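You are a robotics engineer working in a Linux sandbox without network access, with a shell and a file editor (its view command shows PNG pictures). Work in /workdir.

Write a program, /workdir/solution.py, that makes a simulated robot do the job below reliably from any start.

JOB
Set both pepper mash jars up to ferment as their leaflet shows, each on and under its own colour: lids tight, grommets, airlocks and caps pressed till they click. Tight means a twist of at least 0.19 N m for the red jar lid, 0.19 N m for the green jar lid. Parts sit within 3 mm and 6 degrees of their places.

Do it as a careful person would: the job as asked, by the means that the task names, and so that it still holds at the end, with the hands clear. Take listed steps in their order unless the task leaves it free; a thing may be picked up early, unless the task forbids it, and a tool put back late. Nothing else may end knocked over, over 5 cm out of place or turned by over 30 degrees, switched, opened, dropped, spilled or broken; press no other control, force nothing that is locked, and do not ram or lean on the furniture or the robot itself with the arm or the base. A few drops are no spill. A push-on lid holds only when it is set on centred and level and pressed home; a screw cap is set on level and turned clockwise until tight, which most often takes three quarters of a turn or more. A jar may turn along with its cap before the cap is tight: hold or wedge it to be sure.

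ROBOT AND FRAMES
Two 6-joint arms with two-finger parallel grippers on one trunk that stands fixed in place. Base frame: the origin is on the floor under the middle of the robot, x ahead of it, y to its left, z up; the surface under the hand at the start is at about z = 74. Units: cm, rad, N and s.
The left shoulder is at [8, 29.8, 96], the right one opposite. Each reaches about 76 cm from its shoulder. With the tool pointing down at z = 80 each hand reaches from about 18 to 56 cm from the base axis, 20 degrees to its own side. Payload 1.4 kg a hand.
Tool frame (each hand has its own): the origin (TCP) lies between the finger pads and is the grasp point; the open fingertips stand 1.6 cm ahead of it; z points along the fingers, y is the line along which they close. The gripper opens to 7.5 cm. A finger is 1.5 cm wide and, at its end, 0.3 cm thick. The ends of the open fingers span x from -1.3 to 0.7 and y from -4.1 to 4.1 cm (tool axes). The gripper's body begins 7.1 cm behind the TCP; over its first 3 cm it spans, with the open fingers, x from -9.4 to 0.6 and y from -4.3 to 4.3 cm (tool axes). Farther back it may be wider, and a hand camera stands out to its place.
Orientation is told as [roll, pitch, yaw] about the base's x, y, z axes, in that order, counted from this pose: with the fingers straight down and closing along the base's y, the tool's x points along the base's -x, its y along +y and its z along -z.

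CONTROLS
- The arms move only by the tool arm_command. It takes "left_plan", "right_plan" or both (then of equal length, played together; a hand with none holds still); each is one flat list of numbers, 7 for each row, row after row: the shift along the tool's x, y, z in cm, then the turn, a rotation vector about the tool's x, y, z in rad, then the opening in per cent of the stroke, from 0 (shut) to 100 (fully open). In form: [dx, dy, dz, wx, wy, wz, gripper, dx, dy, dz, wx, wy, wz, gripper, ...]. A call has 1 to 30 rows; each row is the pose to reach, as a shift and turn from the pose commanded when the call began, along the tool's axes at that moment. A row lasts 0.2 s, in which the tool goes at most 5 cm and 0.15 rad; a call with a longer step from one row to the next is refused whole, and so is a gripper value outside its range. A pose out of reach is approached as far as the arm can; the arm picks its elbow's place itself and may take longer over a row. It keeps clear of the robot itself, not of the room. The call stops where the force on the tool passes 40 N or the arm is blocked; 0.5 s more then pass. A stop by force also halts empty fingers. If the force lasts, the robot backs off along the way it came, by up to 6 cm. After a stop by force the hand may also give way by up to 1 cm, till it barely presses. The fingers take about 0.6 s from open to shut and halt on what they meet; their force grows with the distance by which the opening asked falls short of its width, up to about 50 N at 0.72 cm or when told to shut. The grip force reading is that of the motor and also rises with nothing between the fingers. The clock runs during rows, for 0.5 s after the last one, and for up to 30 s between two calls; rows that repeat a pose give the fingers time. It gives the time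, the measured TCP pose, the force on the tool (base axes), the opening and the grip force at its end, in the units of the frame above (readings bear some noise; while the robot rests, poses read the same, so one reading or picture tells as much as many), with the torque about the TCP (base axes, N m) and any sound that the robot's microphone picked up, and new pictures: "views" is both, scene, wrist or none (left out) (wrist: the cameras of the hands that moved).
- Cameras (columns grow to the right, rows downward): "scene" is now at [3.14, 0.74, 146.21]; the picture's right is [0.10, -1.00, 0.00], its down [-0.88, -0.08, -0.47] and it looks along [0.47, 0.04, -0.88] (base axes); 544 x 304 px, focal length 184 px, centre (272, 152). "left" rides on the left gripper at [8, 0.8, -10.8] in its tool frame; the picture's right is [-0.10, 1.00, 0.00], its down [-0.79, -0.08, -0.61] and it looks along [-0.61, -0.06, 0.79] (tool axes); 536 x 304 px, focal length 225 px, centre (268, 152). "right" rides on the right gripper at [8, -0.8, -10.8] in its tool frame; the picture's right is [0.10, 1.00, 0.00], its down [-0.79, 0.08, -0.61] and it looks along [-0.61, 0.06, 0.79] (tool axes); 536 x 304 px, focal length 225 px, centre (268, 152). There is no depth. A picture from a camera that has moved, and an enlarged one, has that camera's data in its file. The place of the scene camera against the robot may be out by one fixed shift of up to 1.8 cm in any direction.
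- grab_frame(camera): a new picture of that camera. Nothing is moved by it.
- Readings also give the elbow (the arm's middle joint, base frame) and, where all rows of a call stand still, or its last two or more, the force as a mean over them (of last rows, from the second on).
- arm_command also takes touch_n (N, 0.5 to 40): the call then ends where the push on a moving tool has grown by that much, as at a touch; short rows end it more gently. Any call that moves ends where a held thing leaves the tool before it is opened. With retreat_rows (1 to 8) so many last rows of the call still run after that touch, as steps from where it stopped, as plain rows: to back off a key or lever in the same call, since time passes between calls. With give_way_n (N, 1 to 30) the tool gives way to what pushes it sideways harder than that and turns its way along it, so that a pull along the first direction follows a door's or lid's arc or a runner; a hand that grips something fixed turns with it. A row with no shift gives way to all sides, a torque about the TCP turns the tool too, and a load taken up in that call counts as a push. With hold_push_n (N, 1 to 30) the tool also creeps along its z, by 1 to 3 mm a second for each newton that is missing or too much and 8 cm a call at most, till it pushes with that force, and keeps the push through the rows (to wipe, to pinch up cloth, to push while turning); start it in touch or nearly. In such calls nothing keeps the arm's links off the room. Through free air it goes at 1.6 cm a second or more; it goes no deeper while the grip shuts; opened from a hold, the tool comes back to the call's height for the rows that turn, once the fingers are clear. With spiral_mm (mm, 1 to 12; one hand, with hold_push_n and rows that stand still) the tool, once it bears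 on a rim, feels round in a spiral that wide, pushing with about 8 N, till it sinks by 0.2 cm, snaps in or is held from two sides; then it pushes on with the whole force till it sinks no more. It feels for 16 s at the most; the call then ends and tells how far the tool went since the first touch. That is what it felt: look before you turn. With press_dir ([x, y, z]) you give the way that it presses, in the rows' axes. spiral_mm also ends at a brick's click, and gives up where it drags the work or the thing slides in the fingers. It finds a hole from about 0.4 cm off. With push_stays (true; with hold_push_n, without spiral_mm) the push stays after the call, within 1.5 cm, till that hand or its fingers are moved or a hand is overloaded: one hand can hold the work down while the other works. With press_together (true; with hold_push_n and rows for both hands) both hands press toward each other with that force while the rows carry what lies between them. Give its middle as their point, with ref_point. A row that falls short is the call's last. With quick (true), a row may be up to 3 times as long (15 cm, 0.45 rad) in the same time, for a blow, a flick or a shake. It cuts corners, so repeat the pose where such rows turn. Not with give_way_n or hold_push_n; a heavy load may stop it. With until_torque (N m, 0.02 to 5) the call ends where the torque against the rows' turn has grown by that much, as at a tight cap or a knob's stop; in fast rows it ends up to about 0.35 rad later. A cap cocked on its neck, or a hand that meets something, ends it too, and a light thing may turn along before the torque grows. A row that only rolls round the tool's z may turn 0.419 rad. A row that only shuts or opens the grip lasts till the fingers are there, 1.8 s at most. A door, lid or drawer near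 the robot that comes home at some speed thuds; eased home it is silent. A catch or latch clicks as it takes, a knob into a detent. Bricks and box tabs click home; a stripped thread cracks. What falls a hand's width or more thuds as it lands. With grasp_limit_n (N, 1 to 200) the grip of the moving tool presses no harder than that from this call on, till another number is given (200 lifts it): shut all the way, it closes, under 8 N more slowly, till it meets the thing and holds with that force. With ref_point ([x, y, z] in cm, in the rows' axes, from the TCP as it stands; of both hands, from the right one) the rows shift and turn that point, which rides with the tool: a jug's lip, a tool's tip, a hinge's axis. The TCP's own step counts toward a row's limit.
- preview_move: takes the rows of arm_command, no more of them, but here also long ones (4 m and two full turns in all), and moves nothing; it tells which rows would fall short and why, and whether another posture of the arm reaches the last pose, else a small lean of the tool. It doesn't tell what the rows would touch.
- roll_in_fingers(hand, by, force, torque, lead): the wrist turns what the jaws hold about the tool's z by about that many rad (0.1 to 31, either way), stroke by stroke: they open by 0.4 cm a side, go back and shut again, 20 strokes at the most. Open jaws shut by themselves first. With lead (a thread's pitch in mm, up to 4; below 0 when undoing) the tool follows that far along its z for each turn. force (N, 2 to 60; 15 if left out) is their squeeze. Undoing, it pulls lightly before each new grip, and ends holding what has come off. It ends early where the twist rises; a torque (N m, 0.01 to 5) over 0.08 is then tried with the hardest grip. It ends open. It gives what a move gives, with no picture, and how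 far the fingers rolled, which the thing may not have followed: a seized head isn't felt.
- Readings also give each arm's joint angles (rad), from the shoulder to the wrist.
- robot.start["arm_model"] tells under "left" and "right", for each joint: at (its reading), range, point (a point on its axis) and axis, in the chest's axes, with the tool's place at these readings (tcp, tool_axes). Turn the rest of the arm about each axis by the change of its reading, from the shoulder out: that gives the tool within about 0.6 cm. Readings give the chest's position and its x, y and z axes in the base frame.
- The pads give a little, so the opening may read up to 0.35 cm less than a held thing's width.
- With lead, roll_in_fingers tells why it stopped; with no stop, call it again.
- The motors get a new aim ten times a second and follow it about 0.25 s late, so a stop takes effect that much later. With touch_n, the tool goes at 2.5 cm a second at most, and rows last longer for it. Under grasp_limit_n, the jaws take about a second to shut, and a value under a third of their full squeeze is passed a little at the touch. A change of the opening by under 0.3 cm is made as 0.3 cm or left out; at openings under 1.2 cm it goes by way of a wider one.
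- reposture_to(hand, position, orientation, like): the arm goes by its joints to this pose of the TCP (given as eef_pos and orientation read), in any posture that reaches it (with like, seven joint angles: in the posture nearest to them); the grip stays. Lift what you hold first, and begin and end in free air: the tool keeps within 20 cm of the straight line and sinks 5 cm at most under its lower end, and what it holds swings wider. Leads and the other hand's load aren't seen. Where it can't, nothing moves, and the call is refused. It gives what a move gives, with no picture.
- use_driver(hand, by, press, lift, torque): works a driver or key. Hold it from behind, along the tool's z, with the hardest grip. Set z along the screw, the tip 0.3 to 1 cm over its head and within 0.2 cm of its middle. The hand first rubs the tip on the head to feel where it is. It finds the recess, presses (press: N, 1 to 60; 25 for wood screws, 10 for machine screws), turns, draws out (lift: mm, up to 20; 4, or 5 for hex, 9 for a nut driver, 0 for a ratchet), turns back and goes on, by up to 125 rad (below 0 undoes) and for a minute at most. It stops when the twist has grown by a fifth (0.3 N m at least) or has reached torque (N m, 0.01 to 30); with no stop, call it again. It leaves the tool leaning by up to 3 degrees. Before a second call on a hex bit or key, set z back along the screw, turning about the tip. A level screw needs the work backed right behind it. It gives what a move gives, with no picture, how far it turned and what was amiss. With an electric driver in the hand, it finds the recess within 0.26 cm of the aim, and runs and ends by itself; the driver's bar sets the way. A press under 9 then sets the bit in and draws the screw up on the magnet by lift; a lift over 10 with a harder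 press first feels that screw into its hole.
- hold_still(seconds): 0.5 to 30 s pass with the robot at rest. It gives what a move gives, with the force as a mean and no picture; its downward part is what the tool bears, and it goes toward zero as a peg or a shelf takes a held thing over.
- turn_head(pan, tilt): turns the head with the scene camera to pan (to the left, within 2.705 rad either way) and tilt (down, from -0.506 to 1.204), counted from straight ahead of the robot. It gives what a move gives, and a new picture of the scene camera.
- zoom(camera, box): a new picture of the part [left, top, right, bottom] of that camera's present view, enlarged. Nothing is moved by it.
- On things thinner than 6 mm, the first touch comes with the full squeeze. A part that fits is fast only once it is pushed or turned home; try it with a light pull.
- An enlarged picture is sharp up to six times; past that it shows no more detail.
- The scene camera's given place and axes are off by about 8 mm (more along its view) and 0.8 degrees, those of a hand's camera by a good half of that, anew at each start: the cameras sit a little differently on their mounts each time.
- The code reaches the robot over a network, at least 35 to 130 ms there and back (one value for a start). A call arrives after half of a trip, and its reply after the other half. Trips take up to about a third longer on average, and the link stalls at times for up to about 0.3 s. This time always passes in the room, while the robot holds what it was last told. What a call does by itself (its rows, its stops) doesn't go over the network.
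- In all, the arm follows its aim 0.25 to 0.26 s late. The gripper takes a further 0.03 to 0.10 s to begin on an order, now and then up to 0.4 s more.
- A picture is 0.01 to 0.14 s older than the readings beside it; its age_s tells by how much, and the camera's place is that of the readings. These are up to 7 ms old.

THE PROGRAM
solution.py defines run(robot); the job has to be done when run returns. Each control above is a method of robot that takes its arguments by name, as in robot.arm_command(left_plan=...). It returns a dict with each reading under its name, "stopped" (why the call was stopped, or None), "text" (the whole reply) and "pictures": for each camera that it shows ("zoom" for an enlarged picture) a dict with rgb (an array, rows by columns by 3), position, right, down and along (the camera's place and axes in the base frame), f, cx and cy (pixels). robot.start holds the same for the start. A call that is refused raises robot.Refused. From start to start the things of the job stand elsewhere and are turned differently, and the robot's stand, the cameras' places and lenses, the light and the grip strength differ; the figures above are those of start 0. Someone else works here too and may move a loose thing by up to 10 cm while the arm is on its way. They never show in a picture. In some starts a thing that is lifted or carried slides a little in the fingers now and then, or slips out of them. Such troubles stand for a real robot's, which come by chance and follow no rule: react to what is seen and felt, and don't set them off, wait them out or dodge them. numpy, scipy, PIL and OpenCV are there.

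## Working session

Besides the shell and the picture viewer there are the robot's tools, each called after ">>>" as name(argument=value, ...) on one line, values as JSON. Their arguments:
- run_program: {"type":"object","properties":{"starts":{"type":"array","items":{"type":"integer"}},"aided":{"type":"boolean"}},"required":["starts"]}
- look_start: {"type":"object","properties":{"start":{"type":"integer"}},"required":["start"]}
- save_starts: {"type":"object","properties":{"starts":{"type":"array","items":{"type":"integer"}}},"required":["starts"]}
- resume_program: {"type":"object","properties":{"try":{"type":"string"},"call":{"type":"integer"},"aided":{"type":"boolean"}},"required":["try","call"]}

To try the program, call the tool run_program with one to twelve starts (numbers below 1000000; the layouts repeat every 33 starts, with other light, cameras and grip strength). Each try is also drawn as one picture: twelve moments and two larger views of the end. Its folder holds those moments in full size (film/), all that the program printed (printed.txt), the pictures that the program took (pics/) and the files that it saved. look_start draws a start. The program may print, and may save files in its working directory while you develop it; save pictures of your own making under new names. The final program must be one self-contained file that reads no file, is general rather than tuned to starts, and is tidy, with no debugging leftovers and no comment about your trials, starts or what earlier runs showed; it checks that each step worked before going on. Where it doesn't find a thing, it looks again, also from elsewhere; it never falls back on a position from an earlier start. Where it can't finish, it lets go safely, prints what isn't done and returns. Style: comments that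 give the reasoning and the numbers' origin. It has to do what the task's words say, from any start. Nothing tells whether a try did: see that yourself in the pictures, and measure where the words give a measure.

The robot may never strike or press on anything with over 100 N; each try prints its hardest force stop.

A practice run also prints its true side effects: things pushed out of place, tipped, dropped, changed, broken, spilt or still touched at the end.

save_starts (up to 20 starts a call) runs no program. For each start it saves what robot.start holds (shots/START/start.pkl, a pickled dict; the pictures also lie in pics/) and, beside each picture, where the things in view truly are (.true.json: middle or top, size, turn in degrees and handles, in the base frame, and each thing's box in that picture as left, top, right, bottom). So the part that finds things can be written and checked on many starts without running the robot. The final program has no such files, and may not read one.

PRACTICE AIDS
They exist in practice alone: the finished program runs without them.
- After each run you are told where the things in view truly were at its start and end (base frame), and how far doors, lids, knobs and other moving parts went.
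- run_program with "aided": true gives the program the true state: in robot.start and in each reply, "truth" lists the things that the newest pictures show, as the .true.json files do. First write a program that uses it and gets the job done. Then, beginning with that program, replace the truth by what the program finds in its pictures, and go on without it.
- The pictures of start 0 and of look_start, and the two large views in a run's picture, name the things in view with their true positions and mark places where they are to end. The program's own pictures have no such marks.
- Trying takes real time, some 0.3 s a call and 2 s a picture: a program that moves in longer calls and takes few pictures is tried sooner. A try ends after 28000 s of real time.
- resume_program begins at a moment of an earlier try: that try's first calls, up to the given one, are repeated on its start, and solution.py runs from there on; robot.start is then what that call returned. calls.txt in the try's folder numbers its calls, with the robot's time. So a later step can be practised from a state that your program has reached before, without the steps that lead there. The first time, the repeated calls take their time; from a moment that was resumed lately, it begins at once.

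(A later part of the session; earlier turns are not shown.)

```bash
cd /workdir && cat src/a_head.py src/b_kin.py src/c_shapes.py src/d_belief.py
```

```text
"""Sets both pepper mash jars up to ferment, in the order of their leaflet.

The scene camera finds the parts. From then on one Kalman filter keeps the poses of all
parts, the cameras' mounts and the errors of the arms' joints, and every picture of a hand
camera corrects it by the edges of the parts' known shapes. Each part is picked up with a
lean of the hand that also reaches its place, or else is first put down nearer.
"""
import cv2
import numpy as np
from scipy.spatial.distance import cdist
from scipy.spatial.transform import Rotation


# ---------------------------------------------------------------------------
# Rigid poses and the arm's kinematics (cm, rad; poses are 4 x 4 matrices)
# ---------------------------------------------------------------------------

SIDE = {"left": 1, "right": -1}
TOOL_DOWN = np.diag([-1.0, 1.0, -1.0])  # the tool's axes at orientation [0, 0, 0]
UP = np.array([0.0, 0.0, 1.0])

# Link lengths and joint ranges, from robot.start["arm_model"]. The third of the
# seven joints that are read is a dummy and is left out everywhere.
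YAW_AXIS = np.array([6.0, 30.0, 96.0])
SHOULDER_OUT, UPPER_ARM, FOREARM, ELBOW_STRAIGHT = 2.0, 26.41, 25.22, 0.24
WRIST_LINK, HAND_LENGTH, HAND_CRANK = 7.40, 16.63, 4.40
JOINT_LOW = np.array([-2.58, -1.53, ELBOW_STRAIGHT, -1.536, 0.035, -2.06])
JOINT_HIGH = np.array([3.01, 2.05, 3.05, 1.536, 3.10, 2.06])


def turn(axis, angle):
    """Rotation matrices about x, y or z (axis 0, 1, 2); angle may be an array."""
    angle = np.asarray(angle, float)
    i, j = (axis + 1) % 3, (axis + 2) % 3
    R = np.zeros(angle.shape + (3, 3))
    R[..., axis, axis] = 1.0
    R[..., i, i] = R[..., j, j] = np.cos(angle)
    R[..., j, i] = np.sin(angle)
    R[..., i, j] = -np.sin(angle)
    return R


def frame(R=np.eye(3), p=(0.0, 0.0, 0.0)):
    R, p = np.asarray(R, float), np.asarray(p, float)
    M = np.zeros(np.broadcast_shapes(R.shape[:-2], p.shape[:-1]) + (4, 4))
    M[..., :3, :3], M[..., :3, 3], M[..., 3, 3] = R, p, 1.0
    return M


def shift(x=0.0, y=0.0, z=0.0):
    return frame(p=(x, y, z))


def inverse(M):
    Rt = np.swapaxes(M[..., :3, :3], -1, -2)
    return frame(Rt, -(Rt @ M[..., :3, 3:])[..., 0])


def carry(M, points):
    """Points given in the frame M, in M's parent frame."""
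    return np.asarray(points, float) @ np.swapaxes(M[..., :3, :3], -1, -2) + (
        M[..., None, :3, 3] if M.ndim > 2 else M[:3, 3])


def rotvec(R):
    return Rotation.from_matrix(R).as_rotvec()


def rotmat(vector):
    return Rotation.from_rotvec(vector).as_matrix()


def unit(v):
    return v / np.maximum(np.linalg.norm(v, axis=-1, keepdims=True), 1e-9)


def wrap(angle, period=2 * np.pi):
    return (angle + period / 2) % period - period / 2


def tool_pose(point, heading=0.0, lean=0.0):
    """The fingers point down and, by lean, towards the heading; they close level."""
    return frame(turn(2, heading) @ turn(1, -np.asarray(lean, float)) @ TOOL_DOWN, point)


def between(A, B, share):
    """Poses on the straight way from A to B."""
    share = np.asarray(share, float)[:, None]
    return frame(A[:3, :3] @ rotmat(share * rotvec(A[:3, :3].T @ B[:3, :3])),
                 A[:3, 3] + share * (B[:3, 3] - A[:3, 3]))


def links(q, side):
    """Frames of upper arm, forearm, wrist link, roll motor and tool at joint angles q."""
    q = np.asarray(q, float)
    yaw = turn(2, -side * q[..., 0])
    upper = yaw @ turn(1, q[..., 1])
    fore = yaw @ turn(1, q[..., 1] + q[..., 2] - ELBOW_STRAIGHT)
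    wrist = yaw @ turn(1, q[..., 1] + q[..., 2] + q[..., 3])
    motor = wrist @ turn(0, -side * (q[..., 4] - np.pi / 2))
    tool = motor @ turn(2, -side * q[..., 5])
    p0 = YAW_AXIS * [1, side, 1] + SHOULDER_OUT * yaw[..., 0]
    p1 = p0 + UPPER_ARM * upper[..., 2]
    p2 = p1 + FOREARM * fore[..., 2]
    p3 = p2 + WRIST_LINK * wrist[..., 2]
    p4 = p3 + HAND_CRANK * tool[..., 0] + HAND_LENGTH * tool[..., 2]
    return [frame(*f) for f in ((upper, p0), (fore, p1), (wrist, p2), (motor, p3), (tool, p4))]


def forward(q, side):
    return links(q, side)[-1]


def solve(M, side):
    """Joint angles (elbow up) for tool poses M, and how far they keep from their limits.

    The margin is in rad; below zero the pose is out of reach.
    """
    R = M[..., :3, :3]
    v = M[..., :3, 3] - HAND_CRANK * R[..., 0] - HAND_LENGTH * R[..., 2] - YAW_AXIS * [1, side, 1]
    azimuth = np.arctan2(v[..., 1], v[..., 0])
    R = turn(2, -azimuth) @ R
    pitch = np.arctan2(R[..., 0, 2], R[..., 2, 2])
    pitch = wrap(pitch - 2.4) + 2.4
    sideways = -np.arcsin(np.clip(R[..., 1, 2], -1, 1))
    roll = np.arctan2(R[..., 1, 0], R[..., 1, 1])
    out = np.hypot(v[..., 0], v[..., 1]) - SHOULDER_OUT - WRIST_LINK * np.sin(pitch)
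    rise = v[..., 2] - WRIST_LINK * np.cos(pitch)
    cosine = (out ** 2 + rise ** 2 - UPPER_ARM ** 2 - FOREARM ** 2) / (2 * UPPER_ARM * FOREARM)
    bend = np.arccos(np.clip(cosine, -1, 1))
    shoulder = np.arctan2(out, rise) - np.arctan2(FOREARM * np.sin(bend), UPPER_ARM + FOREARM * np.cos(bend))
    elbow = bend + ELBOW_STRAIGHT
    q = np.stack([-side * azimuth, shoulder, elbow, pitch - shoulder - elbow,
                  np.pi / 2 - side * sideways, -side * roll], -1)
    margin = np.minimum(q - JOINT_LOW, JOINT_HIGH - q).min(-1)
    return q, np.where(cosine > 1, 1 - cosine, margin)


def jacobian(q, side):
    """Columns: the shift at the base's origin and the turn that each joint gives the tool."""
    upper, fore, wrist, motor, _ = links(q, side)
    axes = np.stack([np.broadcast_to(-side * UP, upper[..., :3, 1].shape), upper[..., :3, 1], fore[..., :3, 1],
                     wrist[..., :3, 1], -side * wrist[..., :3, 0], -side * motor[..., :3, 2]], -2)
    points = np.stack([np.broadcast_to(YAW_AXIS * [1, side, 1], upper[..., :3, 3].shape)]
                      + [link[..., :3, 3] for link in (upper, fore, wrist, motor, motor)], -2)
    return np.swapaxes(np.concatenate([np.cross(points, axes), axes], -1), -1, -2)


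def torques(q, side, point, force, moment=(0.0, 0.0, 0.0)):
    """Joint torques (N m) with which the tool exerts a force at one of its points, and a moment."""
    place = (forward(q, side) @ np.r_[point, 1.0])[..., :3]
    wrench = np.concatenate([np.broadcast_to(force, place.shape), np.cross(place, force) + 100 * np.asarray(moment)], -1)
    return (wrench[..., None, :] @ jacobian(q, side))[..., 0, :] / 100


# ---------------------------------------------------------------------------
# The shapes of the things. Sizes are in cm, measured in close-up pictures.
# A thing's own frame has its origin under its middle, and z points up as it is fitted.
# ---------------------------------------------------------------------------

TABLE_Z = 74.0


class Shape:
    """Edges that show in a picture, and the solids behind them.

    Edges are rings (radius, height), the outlines of barrels (radius, from, to), and lines
    (point, point). Solids are drums (radius, from, to) and boxes (low corner, high corner).
    Where a thing is of glass, only the boxes of its filling hide edges.
    """

    def __init__(self, rings=(), barrels=(), lines=(), drums=(), boxes=(), filling=None):
        self.rings, self.barrels, self.drums, self.boxes = rings, barrels, drums, boxes
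        self.opaque = (drums, boxes) if filling is None else ((), filling)
        self.lines = np.array(lines, float).reshape(-1, 2, 3)
        corners = [(s * r, s * r, z) for r, z0, z1 in drums for s, z in ((-1, z0), (1, z1))]
        corners += [corner for box in boxes for corner in box]
        self.low, self.high = np.min(corners, 0), np.max(corners, 0)
        self.middle = (self.low + self.high) / 2
        self.size = np.linalg.norm(self.high - self.low) / 2

    def distance(self, points):
        """How far points in the shape's frame lie outside it."""
        out, height = np.hypot(points[..., 0], points[..., 1]), points[..., 2]
        beyond = [np.stack([out - r, np.maximum(z0 - height, height - z1)], -1) for r, z0, z1 in self.drums]
        beyond += [np.maximum(low - points, points - high) for low, high in self.boxes]
        return np.min([np.linalg.norm(np.maximum(b, 0), axis=-1) + np.minimum(b.max(-1), 0) for b in beyond], 0)

    def skin(self):
        """Points round the ends of the solids, which stand for a carried thing."""
        around = np.arange(12) * np.pi / 6
        points = [(r * np.cos(a), r * np.sin(a), z) for r, z0, z1 in self.drums for z in (z0, z1) for a in around]
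        for low, high in self.boxes:
            points += list(lattice(low, high))
        return np.array(points)


def lattice(low, high):
    """27 points that fill a box."""
    return np.stack(np.meshgrid(*np.linspace(low, high, 3).T), -1).reshape(-1, 3)


def oblong(x, y, half_x, half_y, z, trim):
    """The four edges of a level rectangle, each shortened by trim at both ends."""
    a, b = half_x - trim, half_y - trim
    return ([((x - a, y + s * half_y, z), (x + a, y + s * half_y, z)) for s in (-1, 1)]
            + [((x + s * half_x, y - b, z), (x + s * half_x, y + b, z)) for s in (-1, 1)])


def block(x, y, half_x, half_y, z0, z1):
    return np.array([(x - half_x, y - half_y, z0), (x + half_x, y + half_y, z1)])


def finger_shape(side):
    """The outline of one finger as its hand's camera sees it; the pad lies in y = 0."""
    lines = np.array(FINGER_LINES) * [1, side, 1]
    return Shape(lines=lines, boxes=[block(0, side * 0.5, 2.0, 0.5, -3.5, 1.5)], filling=[])


FINGER_LINES = [((-0.67, 0, 1.2), (-1.82, 0, -0.1)), ((-2.15, 0, -0.7), (-3.85, 0, -3.4)),
                ((0.7, 0.23, 1.3), (0.9, 0.46, -0.9)), ((1.0, 0.47, -1.5), (1.25, 1.39, -4.4))]
POCKET_X, POCKET_Y, POCKET_FLOOR = 5.79, 0.57, 1.0
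LABEL_Y = -4.26

SHAPES = {
    "stand": Shape(
        lines=oblong(0, 0, 11.5, 5.56, POCKET_FLOOR, 0.3) + oblong(0, 0, 11.42, 5.48, 0, 0.3)
        + [edge for x in (-POCKET_X, POCKET_X) for edge in oblong(x, POCKET_Y, 3.68, 3.68, 3.13, 0.2)
           + oblong(x, POCKET_Y, 2.88, 2.88, 3.13, 0.2) + oblong(x, LABEL_Y, 3.45, 0.87, POCKET_FLOOR, 0.1)],
        boxes=[block(0, 0, 11.43, 5.49, 0, POCKET_FLOOR)]
        + [block(x, POCKET_Y, 3.68, 3.68, 0, 3.13) for x in (-POCKET_X, POCKET_X)]),
    "rack": Shape(
        lines=oblong(0, 0, 2.8, 2.8, 0.44, 0.2) + oblong(0, 0, 1.36, 1.36, 2.32, 0.1)
        + oblong(0, 0, 0.54, 0.54, 2.32, 0.05),
        boxes=[block(0, 0, 2.8, 2.8, 0, 0.44), block(0, 0, 1.36, 1.36, 0, 2.32)]),
    "jar": Shape(
        rings=[(2.42, 9.12), (2.1, 9.12)], barrels=[(2.42, 7.6, 9.1)],
        lines=oblong(0, 0, 2.55, 2.55, 5.7, 0.4) + oblong(0, 0, 2.55, 2.55, 0.43, 0.4)
        + [((x, y, 1.0), (x, y, 5.5)) for x in (-2.53, 2.53) for y in (-2.53, 2.53)],
        drums=[(2.42, 7.0, 9.15)], boxes=[block(0, 0, 2.8, 2.8, 0, 7.2)],
        filling=[block(0, 0, 2.53, 2.53, 0.43, 5.7)]),
    "weight": Shape(
        rings=[(1.91, 0), (1.91, 0.75), (0.72, 2.12)], barrels=[(1.91, 0, 0.75), (0.72, 0.9, 2.1)],
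        drums=[(1.91, 0, 0.77), (0.72, 0, 2.14)]),
    "lid": Shape(
        rings=[(2.8, 1.73), (0.72, 1.73), (2.78, 0)], barrels=[(2.78, 0, 1.73)], drums=[(2.78, 0, 1.73)]),
    "grommet": Shape(
        rings=[(1.19, 1.5), (0.45, 1.5), (1.19, 0.52), (0.71, 0)], barrels=[(1.19, 0.52, 1.5), (0.71, 0, 0.5)],
        drums=[(1.19, 0.52, 1.5), (0.71, 0, 0.6)]),
    "airlock": Shape(
        rings=[(1.69, 2.45), (1.63, 6.7), (0.45, 0.05), (0.83, 1.67)], barrels=[(1.61, 2.5, 6.6), (0.46, 0.1, 1.6)],
        drums=[(1.62, 2.45, 6.7), (0.45, 0, 2.0), (0.83, 1.67, 2.5), (1.3, 2.05, 2.5)]),
    "bell": Shape(
        rings=[(0.96, 2.94), (1.11, 2.78), (1.11, 0)], barrels=[(1.11, 0, 2.78)],
        drums=[(1.11, 0, 2.78), (0.96, 0, 2.94)]),
    "cap": Shape(
        rings=[(1.85, 1.54), (1.97, 0)], barrels=[(1.97, 0, 1.43)], drums=[(1.97, 0, 1.43), (1.85, 0, 1.54)]),
    "leaflet": Shape(
        lines=[((0, y, 0.5), (0, y, 30.0)) for y in (-21.0, 21.0)] + [((0, -20.5, 0), (0, 20.5, 0))],
        boxes=[block(0.3, 0, 0.3, 21.0, 0, 30.6)]),
    "left finger": finger_shape(1),
    "right finger": finger_shape(-1),
}


# ---------------------------------------------------------------------------
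# What is known of the poses, and how well
# ---------------------------------------------------------------------------

def spread(across_cm, up_cm, tilt_deg, yaw_deg):
    """How far a pose may be off: one standard deviation for each part of a nudge."""
    return np.r_[across_cm, across_cm, up_cm, np.radians([tilt_deg, tilt_deg, yaw_deg])]


def nudged(pose, step, pivot):
    """The pose shifted by step[:3] and turned by step[3:] about the pivot."""
    R = rotmat(step[3:])
    return frame(R, pivot + step[:3] - R @ pivot) @ pose


def offset_from(pose, prior, pivot):
    """The step of nudged() that leads from the prior to the pose; pivot is in their own frame."""
    return np.r_[carry(pose, pivot) - carry(prior, pivot), rotvec(pose[:3, :3] @ prior[:3, :3].T)]


def about(point):
    """Turns a nudge about the base's origin into the same nudge about the point."""
    matrix = np.eye(6)
    matrix[:3, 3:] = np.cross(point, np.eye(3))
    return matrix


class Belief:
    """An iterated Kalman filter. Its members hold their own values; it holds their covariance."""

    def __init__(self):
        self.covariance = np.zeros((0, 0))
        self.members = []

    def enrol(self, member, sigma):
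        size = len(self.covariance)
        member.block = slice(size, size + len(sigma))
        self.covariance = np.pad(self.covariance, (0, len(sigma)))
        self.members.append(member)
        self.loosen(member, sigma)

    def loosen(self, member, sigma, keep=1.0):
        """Adds doubt; keep is the share of the old error that lasts."""
        keep = np.broadcast_to(keep, len(sigma))
        self.covariance[member.block] *= keep[:, None]
        self.covariance[:, member.block] *= keep
        self.covariance[member.block, member.block] += np.diag(np.square(sigma))

    def absorb(self, rounds):
        """Takes in one measurement, which a generator makes anew after each step.

        A round gives the slopes of its residuals by the state, the residuals, their weights,
        and the size from which a residual is taken for a mistake.
        """
        size = len(self.covariance)
        moved, gain = np.zeros(size), np.eye(size)
        for slopes, found, weight, tolerance in rounds:
            step = np.zeros(size)
            for ease in (3.0, 1.5, 1.0, 1.0):
                miss = (found - slopes @ step) / (ease * tolerance)
                weighted = slopes * (weight / (1 + miss ** 2) ** 2)[:, None]
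                gain = np.eye(size) + self.covariance @ (weighted.T @ slopes)
                step = np.linalg.solve(gain, self.covariance @ (weighted.T @ found) - moved)
            moved += step
            for member in self.members:
                member.nudge(step[member.block])
        narrowed = np.linalg.solve(gain, self.covariance)
        self.covariance = (narrowed + narrowed.T) / 2


class Node:
    """A pose that rides on a parent: the table, another thing or a hand."""

    def __init__(self, belief, parent, pose, sigma, pivot=(0.0, 0.0, 0.0)):
        self.belief, self.parent, self.pivot = belief, parent, np.asarray(pivot, float)
        self.pose = pose
        belief.enrol(self, sigma)

    @property
    def pose(self):
        return self.parent.pose @ self.local if self.parent else self.local

    @pose.setter
    def pose(self, pose):
        self.local = inverse(self.parent.pose) @ pose if self.parent else pose

    def put(self, parent, pose, sigma):
        """Starts afresh on another parent; sigma is along the parent's axes."""
        self.parent = parent
        self.pose = pose
        self.belief.loosen(self, sigma, keep=0.0)

    def nudge(self, step):
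        if step.any():
            self.local = nudged(self.local, step, carry(self.local, self.pivot))

    def slopes(self):
        """The nudge about the base's origin that a step of the filter's state gives it."""
        slopes = self.parent.slopes() if self.parent else np.zeros((6, len(self.belief.covariance)))
        axes = self.parent.pose[:3, :3] if self.parent else np.eye(3)
        slopes[:, self.block] = about(-carry(self.pose, self.pivot)) @ np.kron(np.eye(2), axes)
        return slopes

    def doubt(self, other):
        """The standard deviation of its place against the other's, at its worst, in cm."""
        slopes = (about(carry(self.pose, self.pivot)) @ (self.slopes() - other.slopes()))[:3]
        return np.sqrt(max(np.linalg.eigvalsh(slopes @ self.belief.covariance @ slopes.T)[-1], 0.0))


class Thing(Node):
    def __init__(self, parent, kind, colour, pose, sigma):
        self.kind, self.colour, self.shape = kind, colour, SHAPES[kind]
        super().__init__(parent.belief, parent, pose, sigma, self.shape.middle)

    @property
    def name(self):
        return f"{self.colour} {self.kind}" if self.colour else self.kind

    @property
    def middle(self):
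        return carry(self.pose, self.pivot)
```

```bash
cd /workdir && cat src/e_vision.py src/g_hand.py
```

```text
# ---------------------------------------------------------------------------
# Fitting known shapes to pictures by their edges
# ---------------------------------------------------------------------------

def camera_pose(picture):
    axes = np.c_[picture["right"], picture["down"], picture["along"]]
    return frame(Rotation.from_matrix(axes).as_matrix(), picture["position"])


class View:
    """A picture and its camera, whose pose is the filter's and not the one that is told."""

    def __init__(self, picture, camera, covers=()):
        self.rgb, self.camera, self.f = picture["rgb"], camera, float(picture["f"])
        self.centre = np.array([picture["cx"], picture["cy"]]) - 0.5  # of pixel middles
        self.height, self.width = self.rgb.shape[:2]
        self.smooth = cv2.GaussianBlur(self.rgb.astype(np.float32), (0, 0), 0.8)
        self.covered = np.zeros((self.height, self.width), np.uint8)  # by the robot itself
        for corners in covers:
            pixels = np.clip(self.project(corners), -20000, 20000).astype(np.int32)
            cv2.fillConvexPoly(self.covered, cv2.convexHull(pixels), 1)

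    @property
    def eye(self):
        return self.camera.pose[:3, 3]

    def project(self, points):
        local = carry(inverse(self.camera.pose), points)
        return self.centre + self.f * local[..., :2] / np.maximum(local[..., 2:], 0.5)

    def depth(self, points):
        pose = self.camera.pose
        return (np.asarray(points) - pose[:3, 3]) @ pose[:3, 2]

    def scale(self, thing):
        """Pixels to a cm at the thing."""
        return self.f / max(self.depth(thing.middle), 3.0)

    def inside(self, pixels, border=2):
        return ((pixels > border) & (pixels < (self.width - 1 - border, self.height - 1 - border))).all(-1)

    def sample(self, pixels, image=None):
        pixels = np.asarray(pixels, np.float32)
        return cv2.remap(self.smooth if image is None else image, pixels[..., 0], pixels[..., 1],
                         cv2.INTER_LINEAR, borderMode=cv2.BORDER_REPLICATE)

    def on_plane(self, pixels, height):
        """Where the rays of the pixels meet a level plane."""
        pixels = np.asarray(pixels, float)
        rays = np.concatenate([(pixels - self.centre) / self.f, np.ones(pixels.shape[:-1] + (1,))], -1)
        rays = rays @ self.camera.pose[:3, :3].T
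        return self.eye + rays * (height - self.eye[2]) / np.minimum(rays[..., 2:], -1e-3)


def outline(shape, eye, step):
    """Points on the shape's edges about step apart, and their tangents; all in its own frame."""
    points, tangents = [], []
    lines = list(shape.lines)
    for radius, z in shape.rings:
        count = int(np.clip(2 * np.pi * radius / step, 10, 90))
        a = np.arange(count) * 2 * np.pi / count
        points.append(np.c_[radius * np.cos(a), radius * np.sin(a), np.full(count, z)])
        tangents.append(np.c_[-np.sin(a), np.cos(a), np.zeros(count)])
    away = np.hypot(eye[0], eye[1])
    for radius, z0, z1 in shape.barrels:
        if away > 1.2 * radius:
            for a in np.arctan2(eye[1], eye[0]) + np.array([-1, 1]) * np.arccos(radius / away):
                lines.append(np.array([(radius * np.cos(a), radius * np.sin(a), z) for z in (z0, z1)]))
    for a, b in lines:
        count = int(np.clip(np.linalg.norm(b - a) / step, 1, 40))
        points.append(a + (b - a) * ((np.arange(count) + 0.5) / count)[:, None])
        tangents.append(np.tile(unit(b - a), (count, 1)))
    return np.concatenate(points), np.concatenate(tangents)


def hidden(points, eye, thing):
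    """Which of the points the thing hides from the eye."""
    skin = 0.03  # solids are shrunk by this, so that they don't hide their own edges
    back = inverse(thing.pose)
    p = carry(back, points)
    d = carry(back, eye) - p
    d = np.where(np.abs(d) < 1e-9, 1e-9, d)
    result = np.zeros(len(p), bool)
    drums, boxes = thing.shape.opaque
    for low, high in boxes:
        a, b = (low + skin - p) / d, (high - skin - p) / d
        result |= np.maximum(np.minimum(a, b).max(1), 0) < np.minimum(np.maximum(a, b).min(1), 1)
    flat = d[:, 0] ** 2 + d[:, 1] ** 2
    nearest = -(p[:, 0] * d[:, 0] + p[:, 1] * d[:, 1]) / flat
    miss = p[:, 0] ** 2 + p[:, 1] ** 2 - nearest ** 2 * flat
    for radius, z0, z1 in drums:
        half = np.sqrt(np.maximum((radius - skin) ** 2 - miss, 0) / flat)
        a, b = (z0 + skin - p[:, 2]) / d[:, 2], (z1 - skin - p[:, 2]) / d[:, 2]
        result |= (np.maximum(np.maximum(np.minimum(a, b), nearest - half), 0)
                   < np.minimum(np.minimum(np.maximum(a, b), nearest + half), 1))
    return result


def visible_edges(view, thing, others, step, border=2):
    """Points on the edges of the thing that the view shows (own frame), and their tangents."""
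    eye, pose, middle = view.eye, thing.pose, thing.middle
    depth = view.depth(middle)
    reach = view.f * thing.shape.size / max(depth - thing.shape.size, 1.0)
    if depth < 3 or not view.inside(view.project(middle), border - reach):
        return np.zeros((0, 3)), np.zeros((0, 3))
    local, tangents = outline(thing.shape, carry(inverse(pose), eye), step)
    points = carry(pose, local)
    pixels = view.project(points)
    keep = view.inside(pixels, border) & (view.depth(points) > 2) & ~hidden(points, eye, thing)
    if "finger" not in thing.kind:
        keep &= view.sample(pixels[None], view.covered)[0] == 0
    sight = unit(middle - eye)
    for other in others:
        offset = other.middle - eye
        near = np.linalg.norm(offset - (offset @ sight) * sight) < other.shape.size + thing.shape.size
        if other is not thing and near:
            keep &= ~hidden(points, eye, other)
    return local[keep], tangents[keep]


def across(view, pose, local, tangents):
    """Edge points in the base frame, their pixels, and the edges' unit normals in the picture."""
    points = carry(pose, local)
    pixels = view.project(points)
    along = unit(view.project(carry(pose, local + 0.01 * tangents)) - pixels)
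    return points, pixels, np.c_[-along[:, 1], along[:, 0]]


def contrast(step, level):
    """Strength of a colour step. A change of hue counts more than one of brightness,
    which shadows make as well; dividing by the level evens out the light."""
    bright = (step * unit(level + 4.0)).sum(-1)
    hue = np.maximum((step ** 2).sum(-1) - bright ** 2, 0)
    return np.sqrt(bright ** 2 + 6.0 * hue) / (np.linalg.norm(level, axis=-1) + 25.0)


def find_edges(view, pixels, normals, window):
    """For each point the offset of the best edge within about window pixels, and a weight."""
    stride = max(0.5, window / 8)
    reach = int(np.ceil(1.5 * window / stride))
    offsets = np.arange(-reach - 1, reach + 2) * stride
    line = pixels[:, None] + offsets[:, None] * normals[:, None]
    sideways = 1.5 * max(stride, 1.0) * np.c_[normals[:, 1], -normals[:, 0]][:, None]
    colours = sum(view.sample(line + s * sideways) for s in (-1, 0, 1)) / 3
    strength = contrast((colours[:, 2:] - colours[:, :-2]) / min(stride, 1.0),
                        (colours[:, 2:] + colours[:, :-2]) / 2)
    offsets, before, here, after = offsets[2:-2], strength[:, :-2], strength[:, 1:-1], strength[:, 2:]
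    peaks = np.where((here >= before) & (here > after), here, 0)
    best = np.argmax(np.sqrt(peaks) * np.exp(-0.5 * (offsets / window) ** 2), 1)
    rows = np.arange(len(best))
    a, b, c, peak = before[rows, best], here[rows, best], after[rows, best], peaks[rows, best]
    found = offsets[best] + stride * np.clip(0.5 * (a - c) / np.minimum(a - 2 * b + c, -1e-9), -1, 1)
    return found, peak ** 2 / (peak ** 2 + 0.06 ** 2)  # grain alone gives about 0.02


def edge_field(view, grid, shrink):
    """For a grid of pixels, shrink apart: (cos 2a, sin 2a) of each edge normal a, 0 off edges."""
    taps = [(0, 0)] if shrink < 1.3 else 0.4 * shrink * np.array([(-1, -1), (-1, 1), (1, -1), (1, 1)])
    image = sum(view.sample(grid + tap) for tap in taps) / len(taps)
    dx, dy = (cv2.Sobel(image, cv2.CV_32F, *order, scale=0.25) for order in ((1, 0), (0, 1)))
    xx, yy, diagonal = (contrast(step, image) ** 2 for step in (dx, dy, dx + dy))
    field = np.dstack([xx - yy, diagonal - xx - yy]) / (xx + yy + 0.06 ** 2)[..., None]
    return cv2.GaussianBlur((field * view.inside(grid, 0)[..., None]).astype(np.float32), (0, 0), 0.8)


def search(view, thing, others, reach, poses=None, patches=()):
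    """Slides the thing's outline over the picture, by up to reach cm, for each of the poses.

    Gives the best share of matching edges, its pose and its shift in pixels. A patch is a map
    of how well the pixels suit one of the thing's colours, the points that have this colour,
    and the share of the score that is left if they don't show it.
    """
    start, per_cm = thing.local, view.scale(thing)
    best = (0.0, thing.pose, np.zeros(2))
    shrink = max(1.0, per_cm * thing.shape.size / 70, per_cm / 11)
    slide = int(np.ceil(reach * per_cm / shrink))
    templates = []
    for pose in [thing.pose] if poses is None else poses:
        thing.pose = pose
        local, tangents = visible_edges(view, thing, others, 2.5 * shrink / per_cm)
        if len(local) >= 10:
            templates.append((pose,) + across(view, pose, local, tangents)[1:])
    thing.local = start
    if not templates:
        return best
    everywhere = np.concatenate([pixels for _, pixels, _ in templates])
    middle = (everywhere.min(0) + everywhere.max(0)) / 2
    half = int(np.abs(everywhere - middle).max() / shrink) + 1
    grid = middle + shrink * np.stack(np.meshgrid(*[np.arange(-half - slide, half + slide + 1)] * 2), -1)
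    field = edge_field(view, grid, shrink)
    patches = [(view.sample(grid, likeness), points, rest) for likeness, points, rest in patches]
    far = np.hypot(*np.meshgrid(*[np.arange(-slide, slide + 1)] * 2)) / slide
    for pose, pixels, normals in templates:
        columns, rows = np.rint((pixels - middle) / shrink).astype(int).T + half
        stamp = np.zeros((2 * half + 1, 2 * half + 1, 2), np.float32)
        doubled = np.c_[normals[:, 0] ** 2 - normals[:, 1] ** 2, 2 * normals[:, 0] * normals[:, 1]]
        np.add.at(stamp, (rows, columns), doubled / len(pixels))
        score = cv2.matchTemplate(field, stamp, cv2.TM_CCORR) - 0.05 * far ** 2
        for likeness, points, rest in patches:
            spots = np.clip(np.rint((view.project(carry(pose, points)) - middle) / shrink).astype(int) + half, 0, 2 * half)
            fill = sum(likeness[y:y + len(score), x:x + len(score)] for x, y in spots) / len(spots)
            score *= np.minimum(rest + fill / 0.35, 1)
        row, column = np.unravel_index(np.argmax(score), score.shape)
        if score[row, column] > best[0]:
            best = (float(score[row, column]), pose, shrink * (np.array([column, row]) - slide))
    return best


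def edge_slopes(view, thing, points, normals):
    """How many pixels edge points move along their normals for a step of the filter's state."""
    pose = view.camera.pose
    local = carry(inverse(pose), points)
    depth = local[:, 2:]
    pull = view.f / depth * np.c_[normals, -(normals * local[:, :2]).sum(1, keepdims=True) / depth] @ pose[:3, :3].T
    return np.c_[pull, np.cross(points, pull)] @ (thing.slopes() - view.camera.slopes())


MATCH = 0.25  # share of matching edges from which a search counts as a find; bare table gives 0.1


def fit(views, things, scenery):
    """Corrects the belief by pictures that were taken from one place.

    Gives for each thing in view the share of its edges that were met, 0 if it isn't there.
    """
    met, sights = {}, {}
    for thing in things:
        counts = [len(visible_edges(view, thing, scenery, 0.3)[0]) for view in views]
        view = views[np.argmax([count * view.f ** 0.4 for count, view in zip(counts, views)])]
        local, tangents = visible_edges(view, thing, scenery, max(0.12, 4.0 / view.scale(thing)))
        if len(local) >= 10 and view.scale(thing) * thing.shape.size > 6:
            met[thing] = 0.0
            reach = np.clip(0.3 + 3.5 * thing.doubt(view.camera), 0.5, 4.0)
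            score, _, slide = search(view, thing, scenery, reach)
            if score > MATCH:
                sights[thing] = (view, local, tangents, across(view, thing.pose, local, tangents)[1] + slide, reach)

    def rounds():
        # First the finds of the search are brought to agree, then each edge is looked for,
        # ever more narrowly. Neighbouring points err alike, so a thing counts as 20 at most.
        for rough, width in [(True, 1.0), (True, 0.4), (True, 0.15)] + [(False, w) for w in (0.25, 0.15, 0.1, 0.06, 0.05)]:
            parts = []
            for thing, (view, local, tangents, searched, reach) in sights.items():
                per_cm = view.scale(thing)
                points, pixels, normals = across(view, thing.pose, local, tangents)
                if rough:
                    window = 2 * max(width * reach, 0.3) * per_cm
                    found, weight, noise = ((searched - pixels) * normals).sum(1), np.ones(len(local)), 0.3 * per_cm
                else:
                    window = max(width * per_cm, 1.2)
                    found, weight = find_edges(view, pixels, normals, window)
                    noise = max(0.45, 0.35 * window)
                    met[thing] = float(np.mean(weight * (np.abs(found) < max(1.0, 0.05 * per_cm))))
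                parts.append((edge_slopes(view, thing, points, normals), found,
                              weight / noise ** 2 / max(1.0, len(local) / 20), np.full(len(local), 0.6 * window)))
            yield [np.concatenate(column) for column in zip(*parts)]

    if sights:
        views[0].camera.belief.absorb(rounds())
    return met


# ---------------------------------------------------------------------------
# A hand: where it truly is, and how to move it in spite of its soft joints
# ---------------------------------------------------------------------------

# From the readings while stepping in free air and while pressing on the table: a joint
# trails its aim by the dead band, and beyond that acts as a spring (N m/rad).
DEAD_BAND = np.array([3.6, 15.0, 11.0, 8.0, 6.8, 6.0]) / 1000
STIFFNESS = np.array([80.0, 80.0, 80.0, 10.0, 10.0, 10.0])
# From pictures of known things: the true angles differ from the read ones by fixed offsets,
# by a slack that changes with the posture, by backlash at the base and by give at the wrist.
OFFSET, SLACK = np.radians([1.0, 1.7, 1.7, 1.7, 1.7, 2.0]), np.radians([0.1, 0.08, 0.1, 0.14, 0.14, 0.14])
BACKLASH, WRIST_GIVE = 0.003, 0.005
HAND_WEIGHT, HAND_MIDDLE = 11.0, (-4.4, 0.0, -10.5)
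FULL_GAP = 7.5

# Slices through a finger: height along the tool, its two edges, and its thickness.
FINGER = np.array([(1.55, -0.3, 0.65, 0.3), (0.8, -1.1, 0.72, 0.42), (0.0, -1.9, 0.8, 0.5), (-1.0, -2.6, 0.9, 0.65),
                   (-2.0, -3.3, 1.0, 1.05), (-3.2, -4.1, 1.15, 1.5), (-4.6, -6.0, 1.3, 2.05), (-6.0, -8.5, 1.4, 2.5)])


def finger_points(gap, grow=0.0):
    """Points on both fingers in the tool's frame: finger, slice, point, coordinate."""
    return np.array([[[(x, s * (gap / 2 + y), z + grow) for x in (far - grow, (far + near) / 2, near + grow)
                       for y in (-grow, thick + grow)] for z, far, near, thick in FINGER] for s in (-1, 1)])


class Overload(Exception):
    """The hand met something that it should not have met."""


class Hand:
    def __init__(self, robot, belief, name):
        self.robot, self.belief, self.name, self.side = robot, belief, name, SIDE[name]
        self.error = np.zeros(12)  # offsets, then slack
        self.flank = 0.0  # the way the base joint last turned, -1 to 1
        self.held, self.load, self.opening = None, 0.0, FULL_GAP
        self.sounds = []
        self.take(robot.start)
        self.aim = self.read
        belief.enrol(self, np.r_[OFFSET, SLACK])
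        self.picture = robot.start["pictures"][name]
        self.told_mount = inverse(self.read) @ camera_pose(self.picture)
        self.camera = Node(belief, self, self.pose @ self.told_mount, spread(0.45, 0.45, 0.4, 0.4))
        self.fingers = [Thing(self, kind, None, self.pose @ shift(y=side * FULL_GAP / 2), np.zeros(6))
                        for kind, side in (("left finger", 1), ("right finger", -1))]

    def take(self, reply):
        axes = Rotation.from_euler("xyz", reply[self.name + "_orientation"]).as_matrix() @ TOOL_DOWN
        self.gap = reply[self.name + "_finger_gap"]
        self.take_pose(frame(axes, reply[self.name + "_eef_pos"]))

    def take_pose(self, read):
        self.read, self.read_angles = read, solve(read, self.side)[0]
        self.nudge(np.zeros(12))

    def misreading(self, q, flank):
        """True less read joint angles."""
        sag = torques(q, self.side, HAND_MIDDLE, -HAND_WEIGHT * UP) * [0, 0, 0, WRIST_GIVE, 0, 0]
        return self.error[:6] + self.error[6:] + sag - np.multiply.outer(flank, [BACKLASH, 0, 0, 0, 0, 0])

    def nudge(self, step):
        self.error += step
        self.angles = self.read_angles + self.misreading(self.read_angles, self.flank)
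        self.pose = forward(self.angles, self.side)
        self.screws = jacobian(self.angles, self.side)

    def slopes(self):
        slopes = np.zeros((6, len(self.belief.covariance)))
        slopes[:, self.block] = np.c_[self.screws, self.screws]
        return slopes

    def reach(self, poses):
        """True joint angles for true poses, and how far the joints keep from their limits (rad)."""
        q, margin = solve(poses, self.side)
        read = q - self.error[:6]
        room = np.minimum(read - JOINT_LOW - [0, 0, 0.15, 0, 0, 0], JOINT_HIGH - read).min(-1)
        return q, np.where(q[..., 2] > ELBOW_STRAIGHT, room, margin - 0.2)

    def send(self, aims, **options):
        """Plays aims for the read joint angles, in as many rows as their steps need."""
        aims = np.clip(np.r_[[solve(self.aim, self.side)[0]], aims], JOINT_LOW + [0.01, 0.01, 0.08, 0.01, 0.01, 0.01], JOINT_HIGH - 0.01)
        poses = forward(aims, self.side)
        steps = inverse(poses[:-1]) @ poses[1:]
        counts = np.maximum(np.linalg.norm(steps[:, :3, 3], axis=1) / 4.6, np.linalg.norm(rotvec(steps[:, :3, :3]), axis=1) / 0.135)
        poses = forward(np.concatenate([np.linspace(a, b, int(count) + 2)[1:]
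                                        for a, b, count in zip(aims, aims[1:], counts)]), self.side)
        for part in np.array_split(poses, -(-len(poses) // 30)):
            rows = inverse(self.aim) @ part
            rows = np.c_[rows[:, :3, 3], rotvec(rows[:, :3, :3]), np.full(len(part), 100 * self.opening / FULL_GAP)]
            reply = self.robot.arm_command(**{self.name + "_plan": rows.ravel().tolist()}, **options)
            self.take(reply)
            self.sounds += [line for line in reply["text"].splitlines() if "sound" in line or "heard" in line]
            self.aim = self.read if reply["stopped"] else part[-1]
            if reply["stopped"]:
                raise Overload(reply["stopped"])
        return reply

    def follow(self, path, push=0.0, twist=0.0, at=(0.0, 0.0, 0.0), lead=None):
        """Goes through true joint angles, one set a row, leading each joint by its dead band.

        push (N, downwards, at a point of the tool) and twist (N m, clockwise) are what the hand
        is to exert meanwhile. Just aiming lower would also push sideways, by half as much.
        """
        before = self.angles
        steps = np.diff(np.r_[[before], path], axis=0)
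        ways, flanks = [np.zeros(6) if lead is None else lead], [self.flank]
        for step in steps:
            ways.append(np.clip(ways[-1] + step / 0.002, -1, 1))
            flanks.append(np.clip(flanks[-1] + step[0] / 0.001, -1, 1))
        effort = torques(path, self.side, at, -np.multiply.outer(push, UP), -np.multiply.outer(twist, UP))
        if self.load:
            effort += torques(path, self.side, carry(self.held.local, self.held.pivot), self.load * UP)
        wanted = path - self.misreading(path, np.array(flanks[1:]))
        start = self.read_angles[0]
        try:
            return self.send(wanted + DEAD_BAND * ways[1:] + effort / STIFFNESS)
        finally:
            self.trail = self.read_angles - wanted[-1]
            turned = np.r_[start, wanted[:, 0] + self.trail[0] * np.arange(1, len(path) + 1) / len(path)]
            for step in np.diff(turned):
                self.flank = np.clip(self.flank + step / BACKLASH, -1, 1)
            keep = 0.9 * np.exp(-np.abs(steps).sum(0).max() / 0.3)
            self.error[6:] *= keep
            self.belief.loosen(self, np.r_[np.full(6, 1e-4), SLACK * np.sqrt(1 - keep ** 2)], np.repeat([1.0, keep], 6))
            self.nudge(np.zeros(12))

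    def glide(self, *poses, speed=8.0):
        """Goes straight through the poses at so many cm/s, easing off at the end."""
        path, start = [], self.pose
        for pose in poses:
            step = offset_from(pose, start, np.zeros(3))
            rows = int(np.ceil(max(np.linalg.norm(step[:3]), 15 * np.linalg.norm(step[3:])) / (0.2 * speed) + 0.01))
            share = np.arange(1, rows + 1) / rows
            if pose is poses[-1]:
                share = np.sin(np.arange(1, rows + 2) / (rows + 1) * np.pi / 2)
            path.append(between(start, pose, share))
            start = pose
        self.follow(solve(np.concatenate(path), self.side)[0])

    def settle(self, goal, point, level=0.06, upright=0.15, tries=5):
        """Brings a point of the tool to within so many cm of where the goal has it.

        Each move of the big joints scatters by a millimetre, so the wrist does what it can.
        """
        scale = np.r_[level, level, upright, np.full(3, 0.015)]
        for _ in range(tries):
            miss = offset_from(goal, self.pose, point)
            if max(np.hypot(*miss[:2]) / level, *np.abs(miss / scale)[2:]) < 1:
                return True
            slopes = about(carry(self.pose, point)) @ self.screws / scale[:, None]
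            step = np.linalg.solve(slopes.T @ slopes
                                   + np.diag(np.array([0.02, 0.015, 0.015, 0.05, 0.05, 0.05]) ** -2.0), slopes.T @ (miss / scale))
            self.follow(self.angles + np.outer([0.6, 1.0], step))
        return False

    def grip(self, opening, force=None):
        self.opening = float(np.clip(opening, 0, FULL_GAP))
        self.send(solve(self.aim, self.side)[0][None], **({"grasp_limit_n": force} if force else {}))

    def view(self, picture):
        """A view through this hand's camera, with the fingers and the gripper's body masked."""
        self.take_pose(camera_pose(picture) @ inverse(self.told_mount))
        fingers = finger_points(self.gap, 0.08 + 2 * self.camera.doubt(self))
        covers = [finger[part].reshape(-1, 3) for finger in fingers for part in (slice(0, 4), slice(3, 8))]
        covers.append(np.stack(np.meshgrid((-10, 1.6), (-6.5, 6.5), (-6.2, -7.5)), -1).reshape(-1, 3))
        return View(picture, self.camera, [carry(self.pose, corners) for corners in covers])
```

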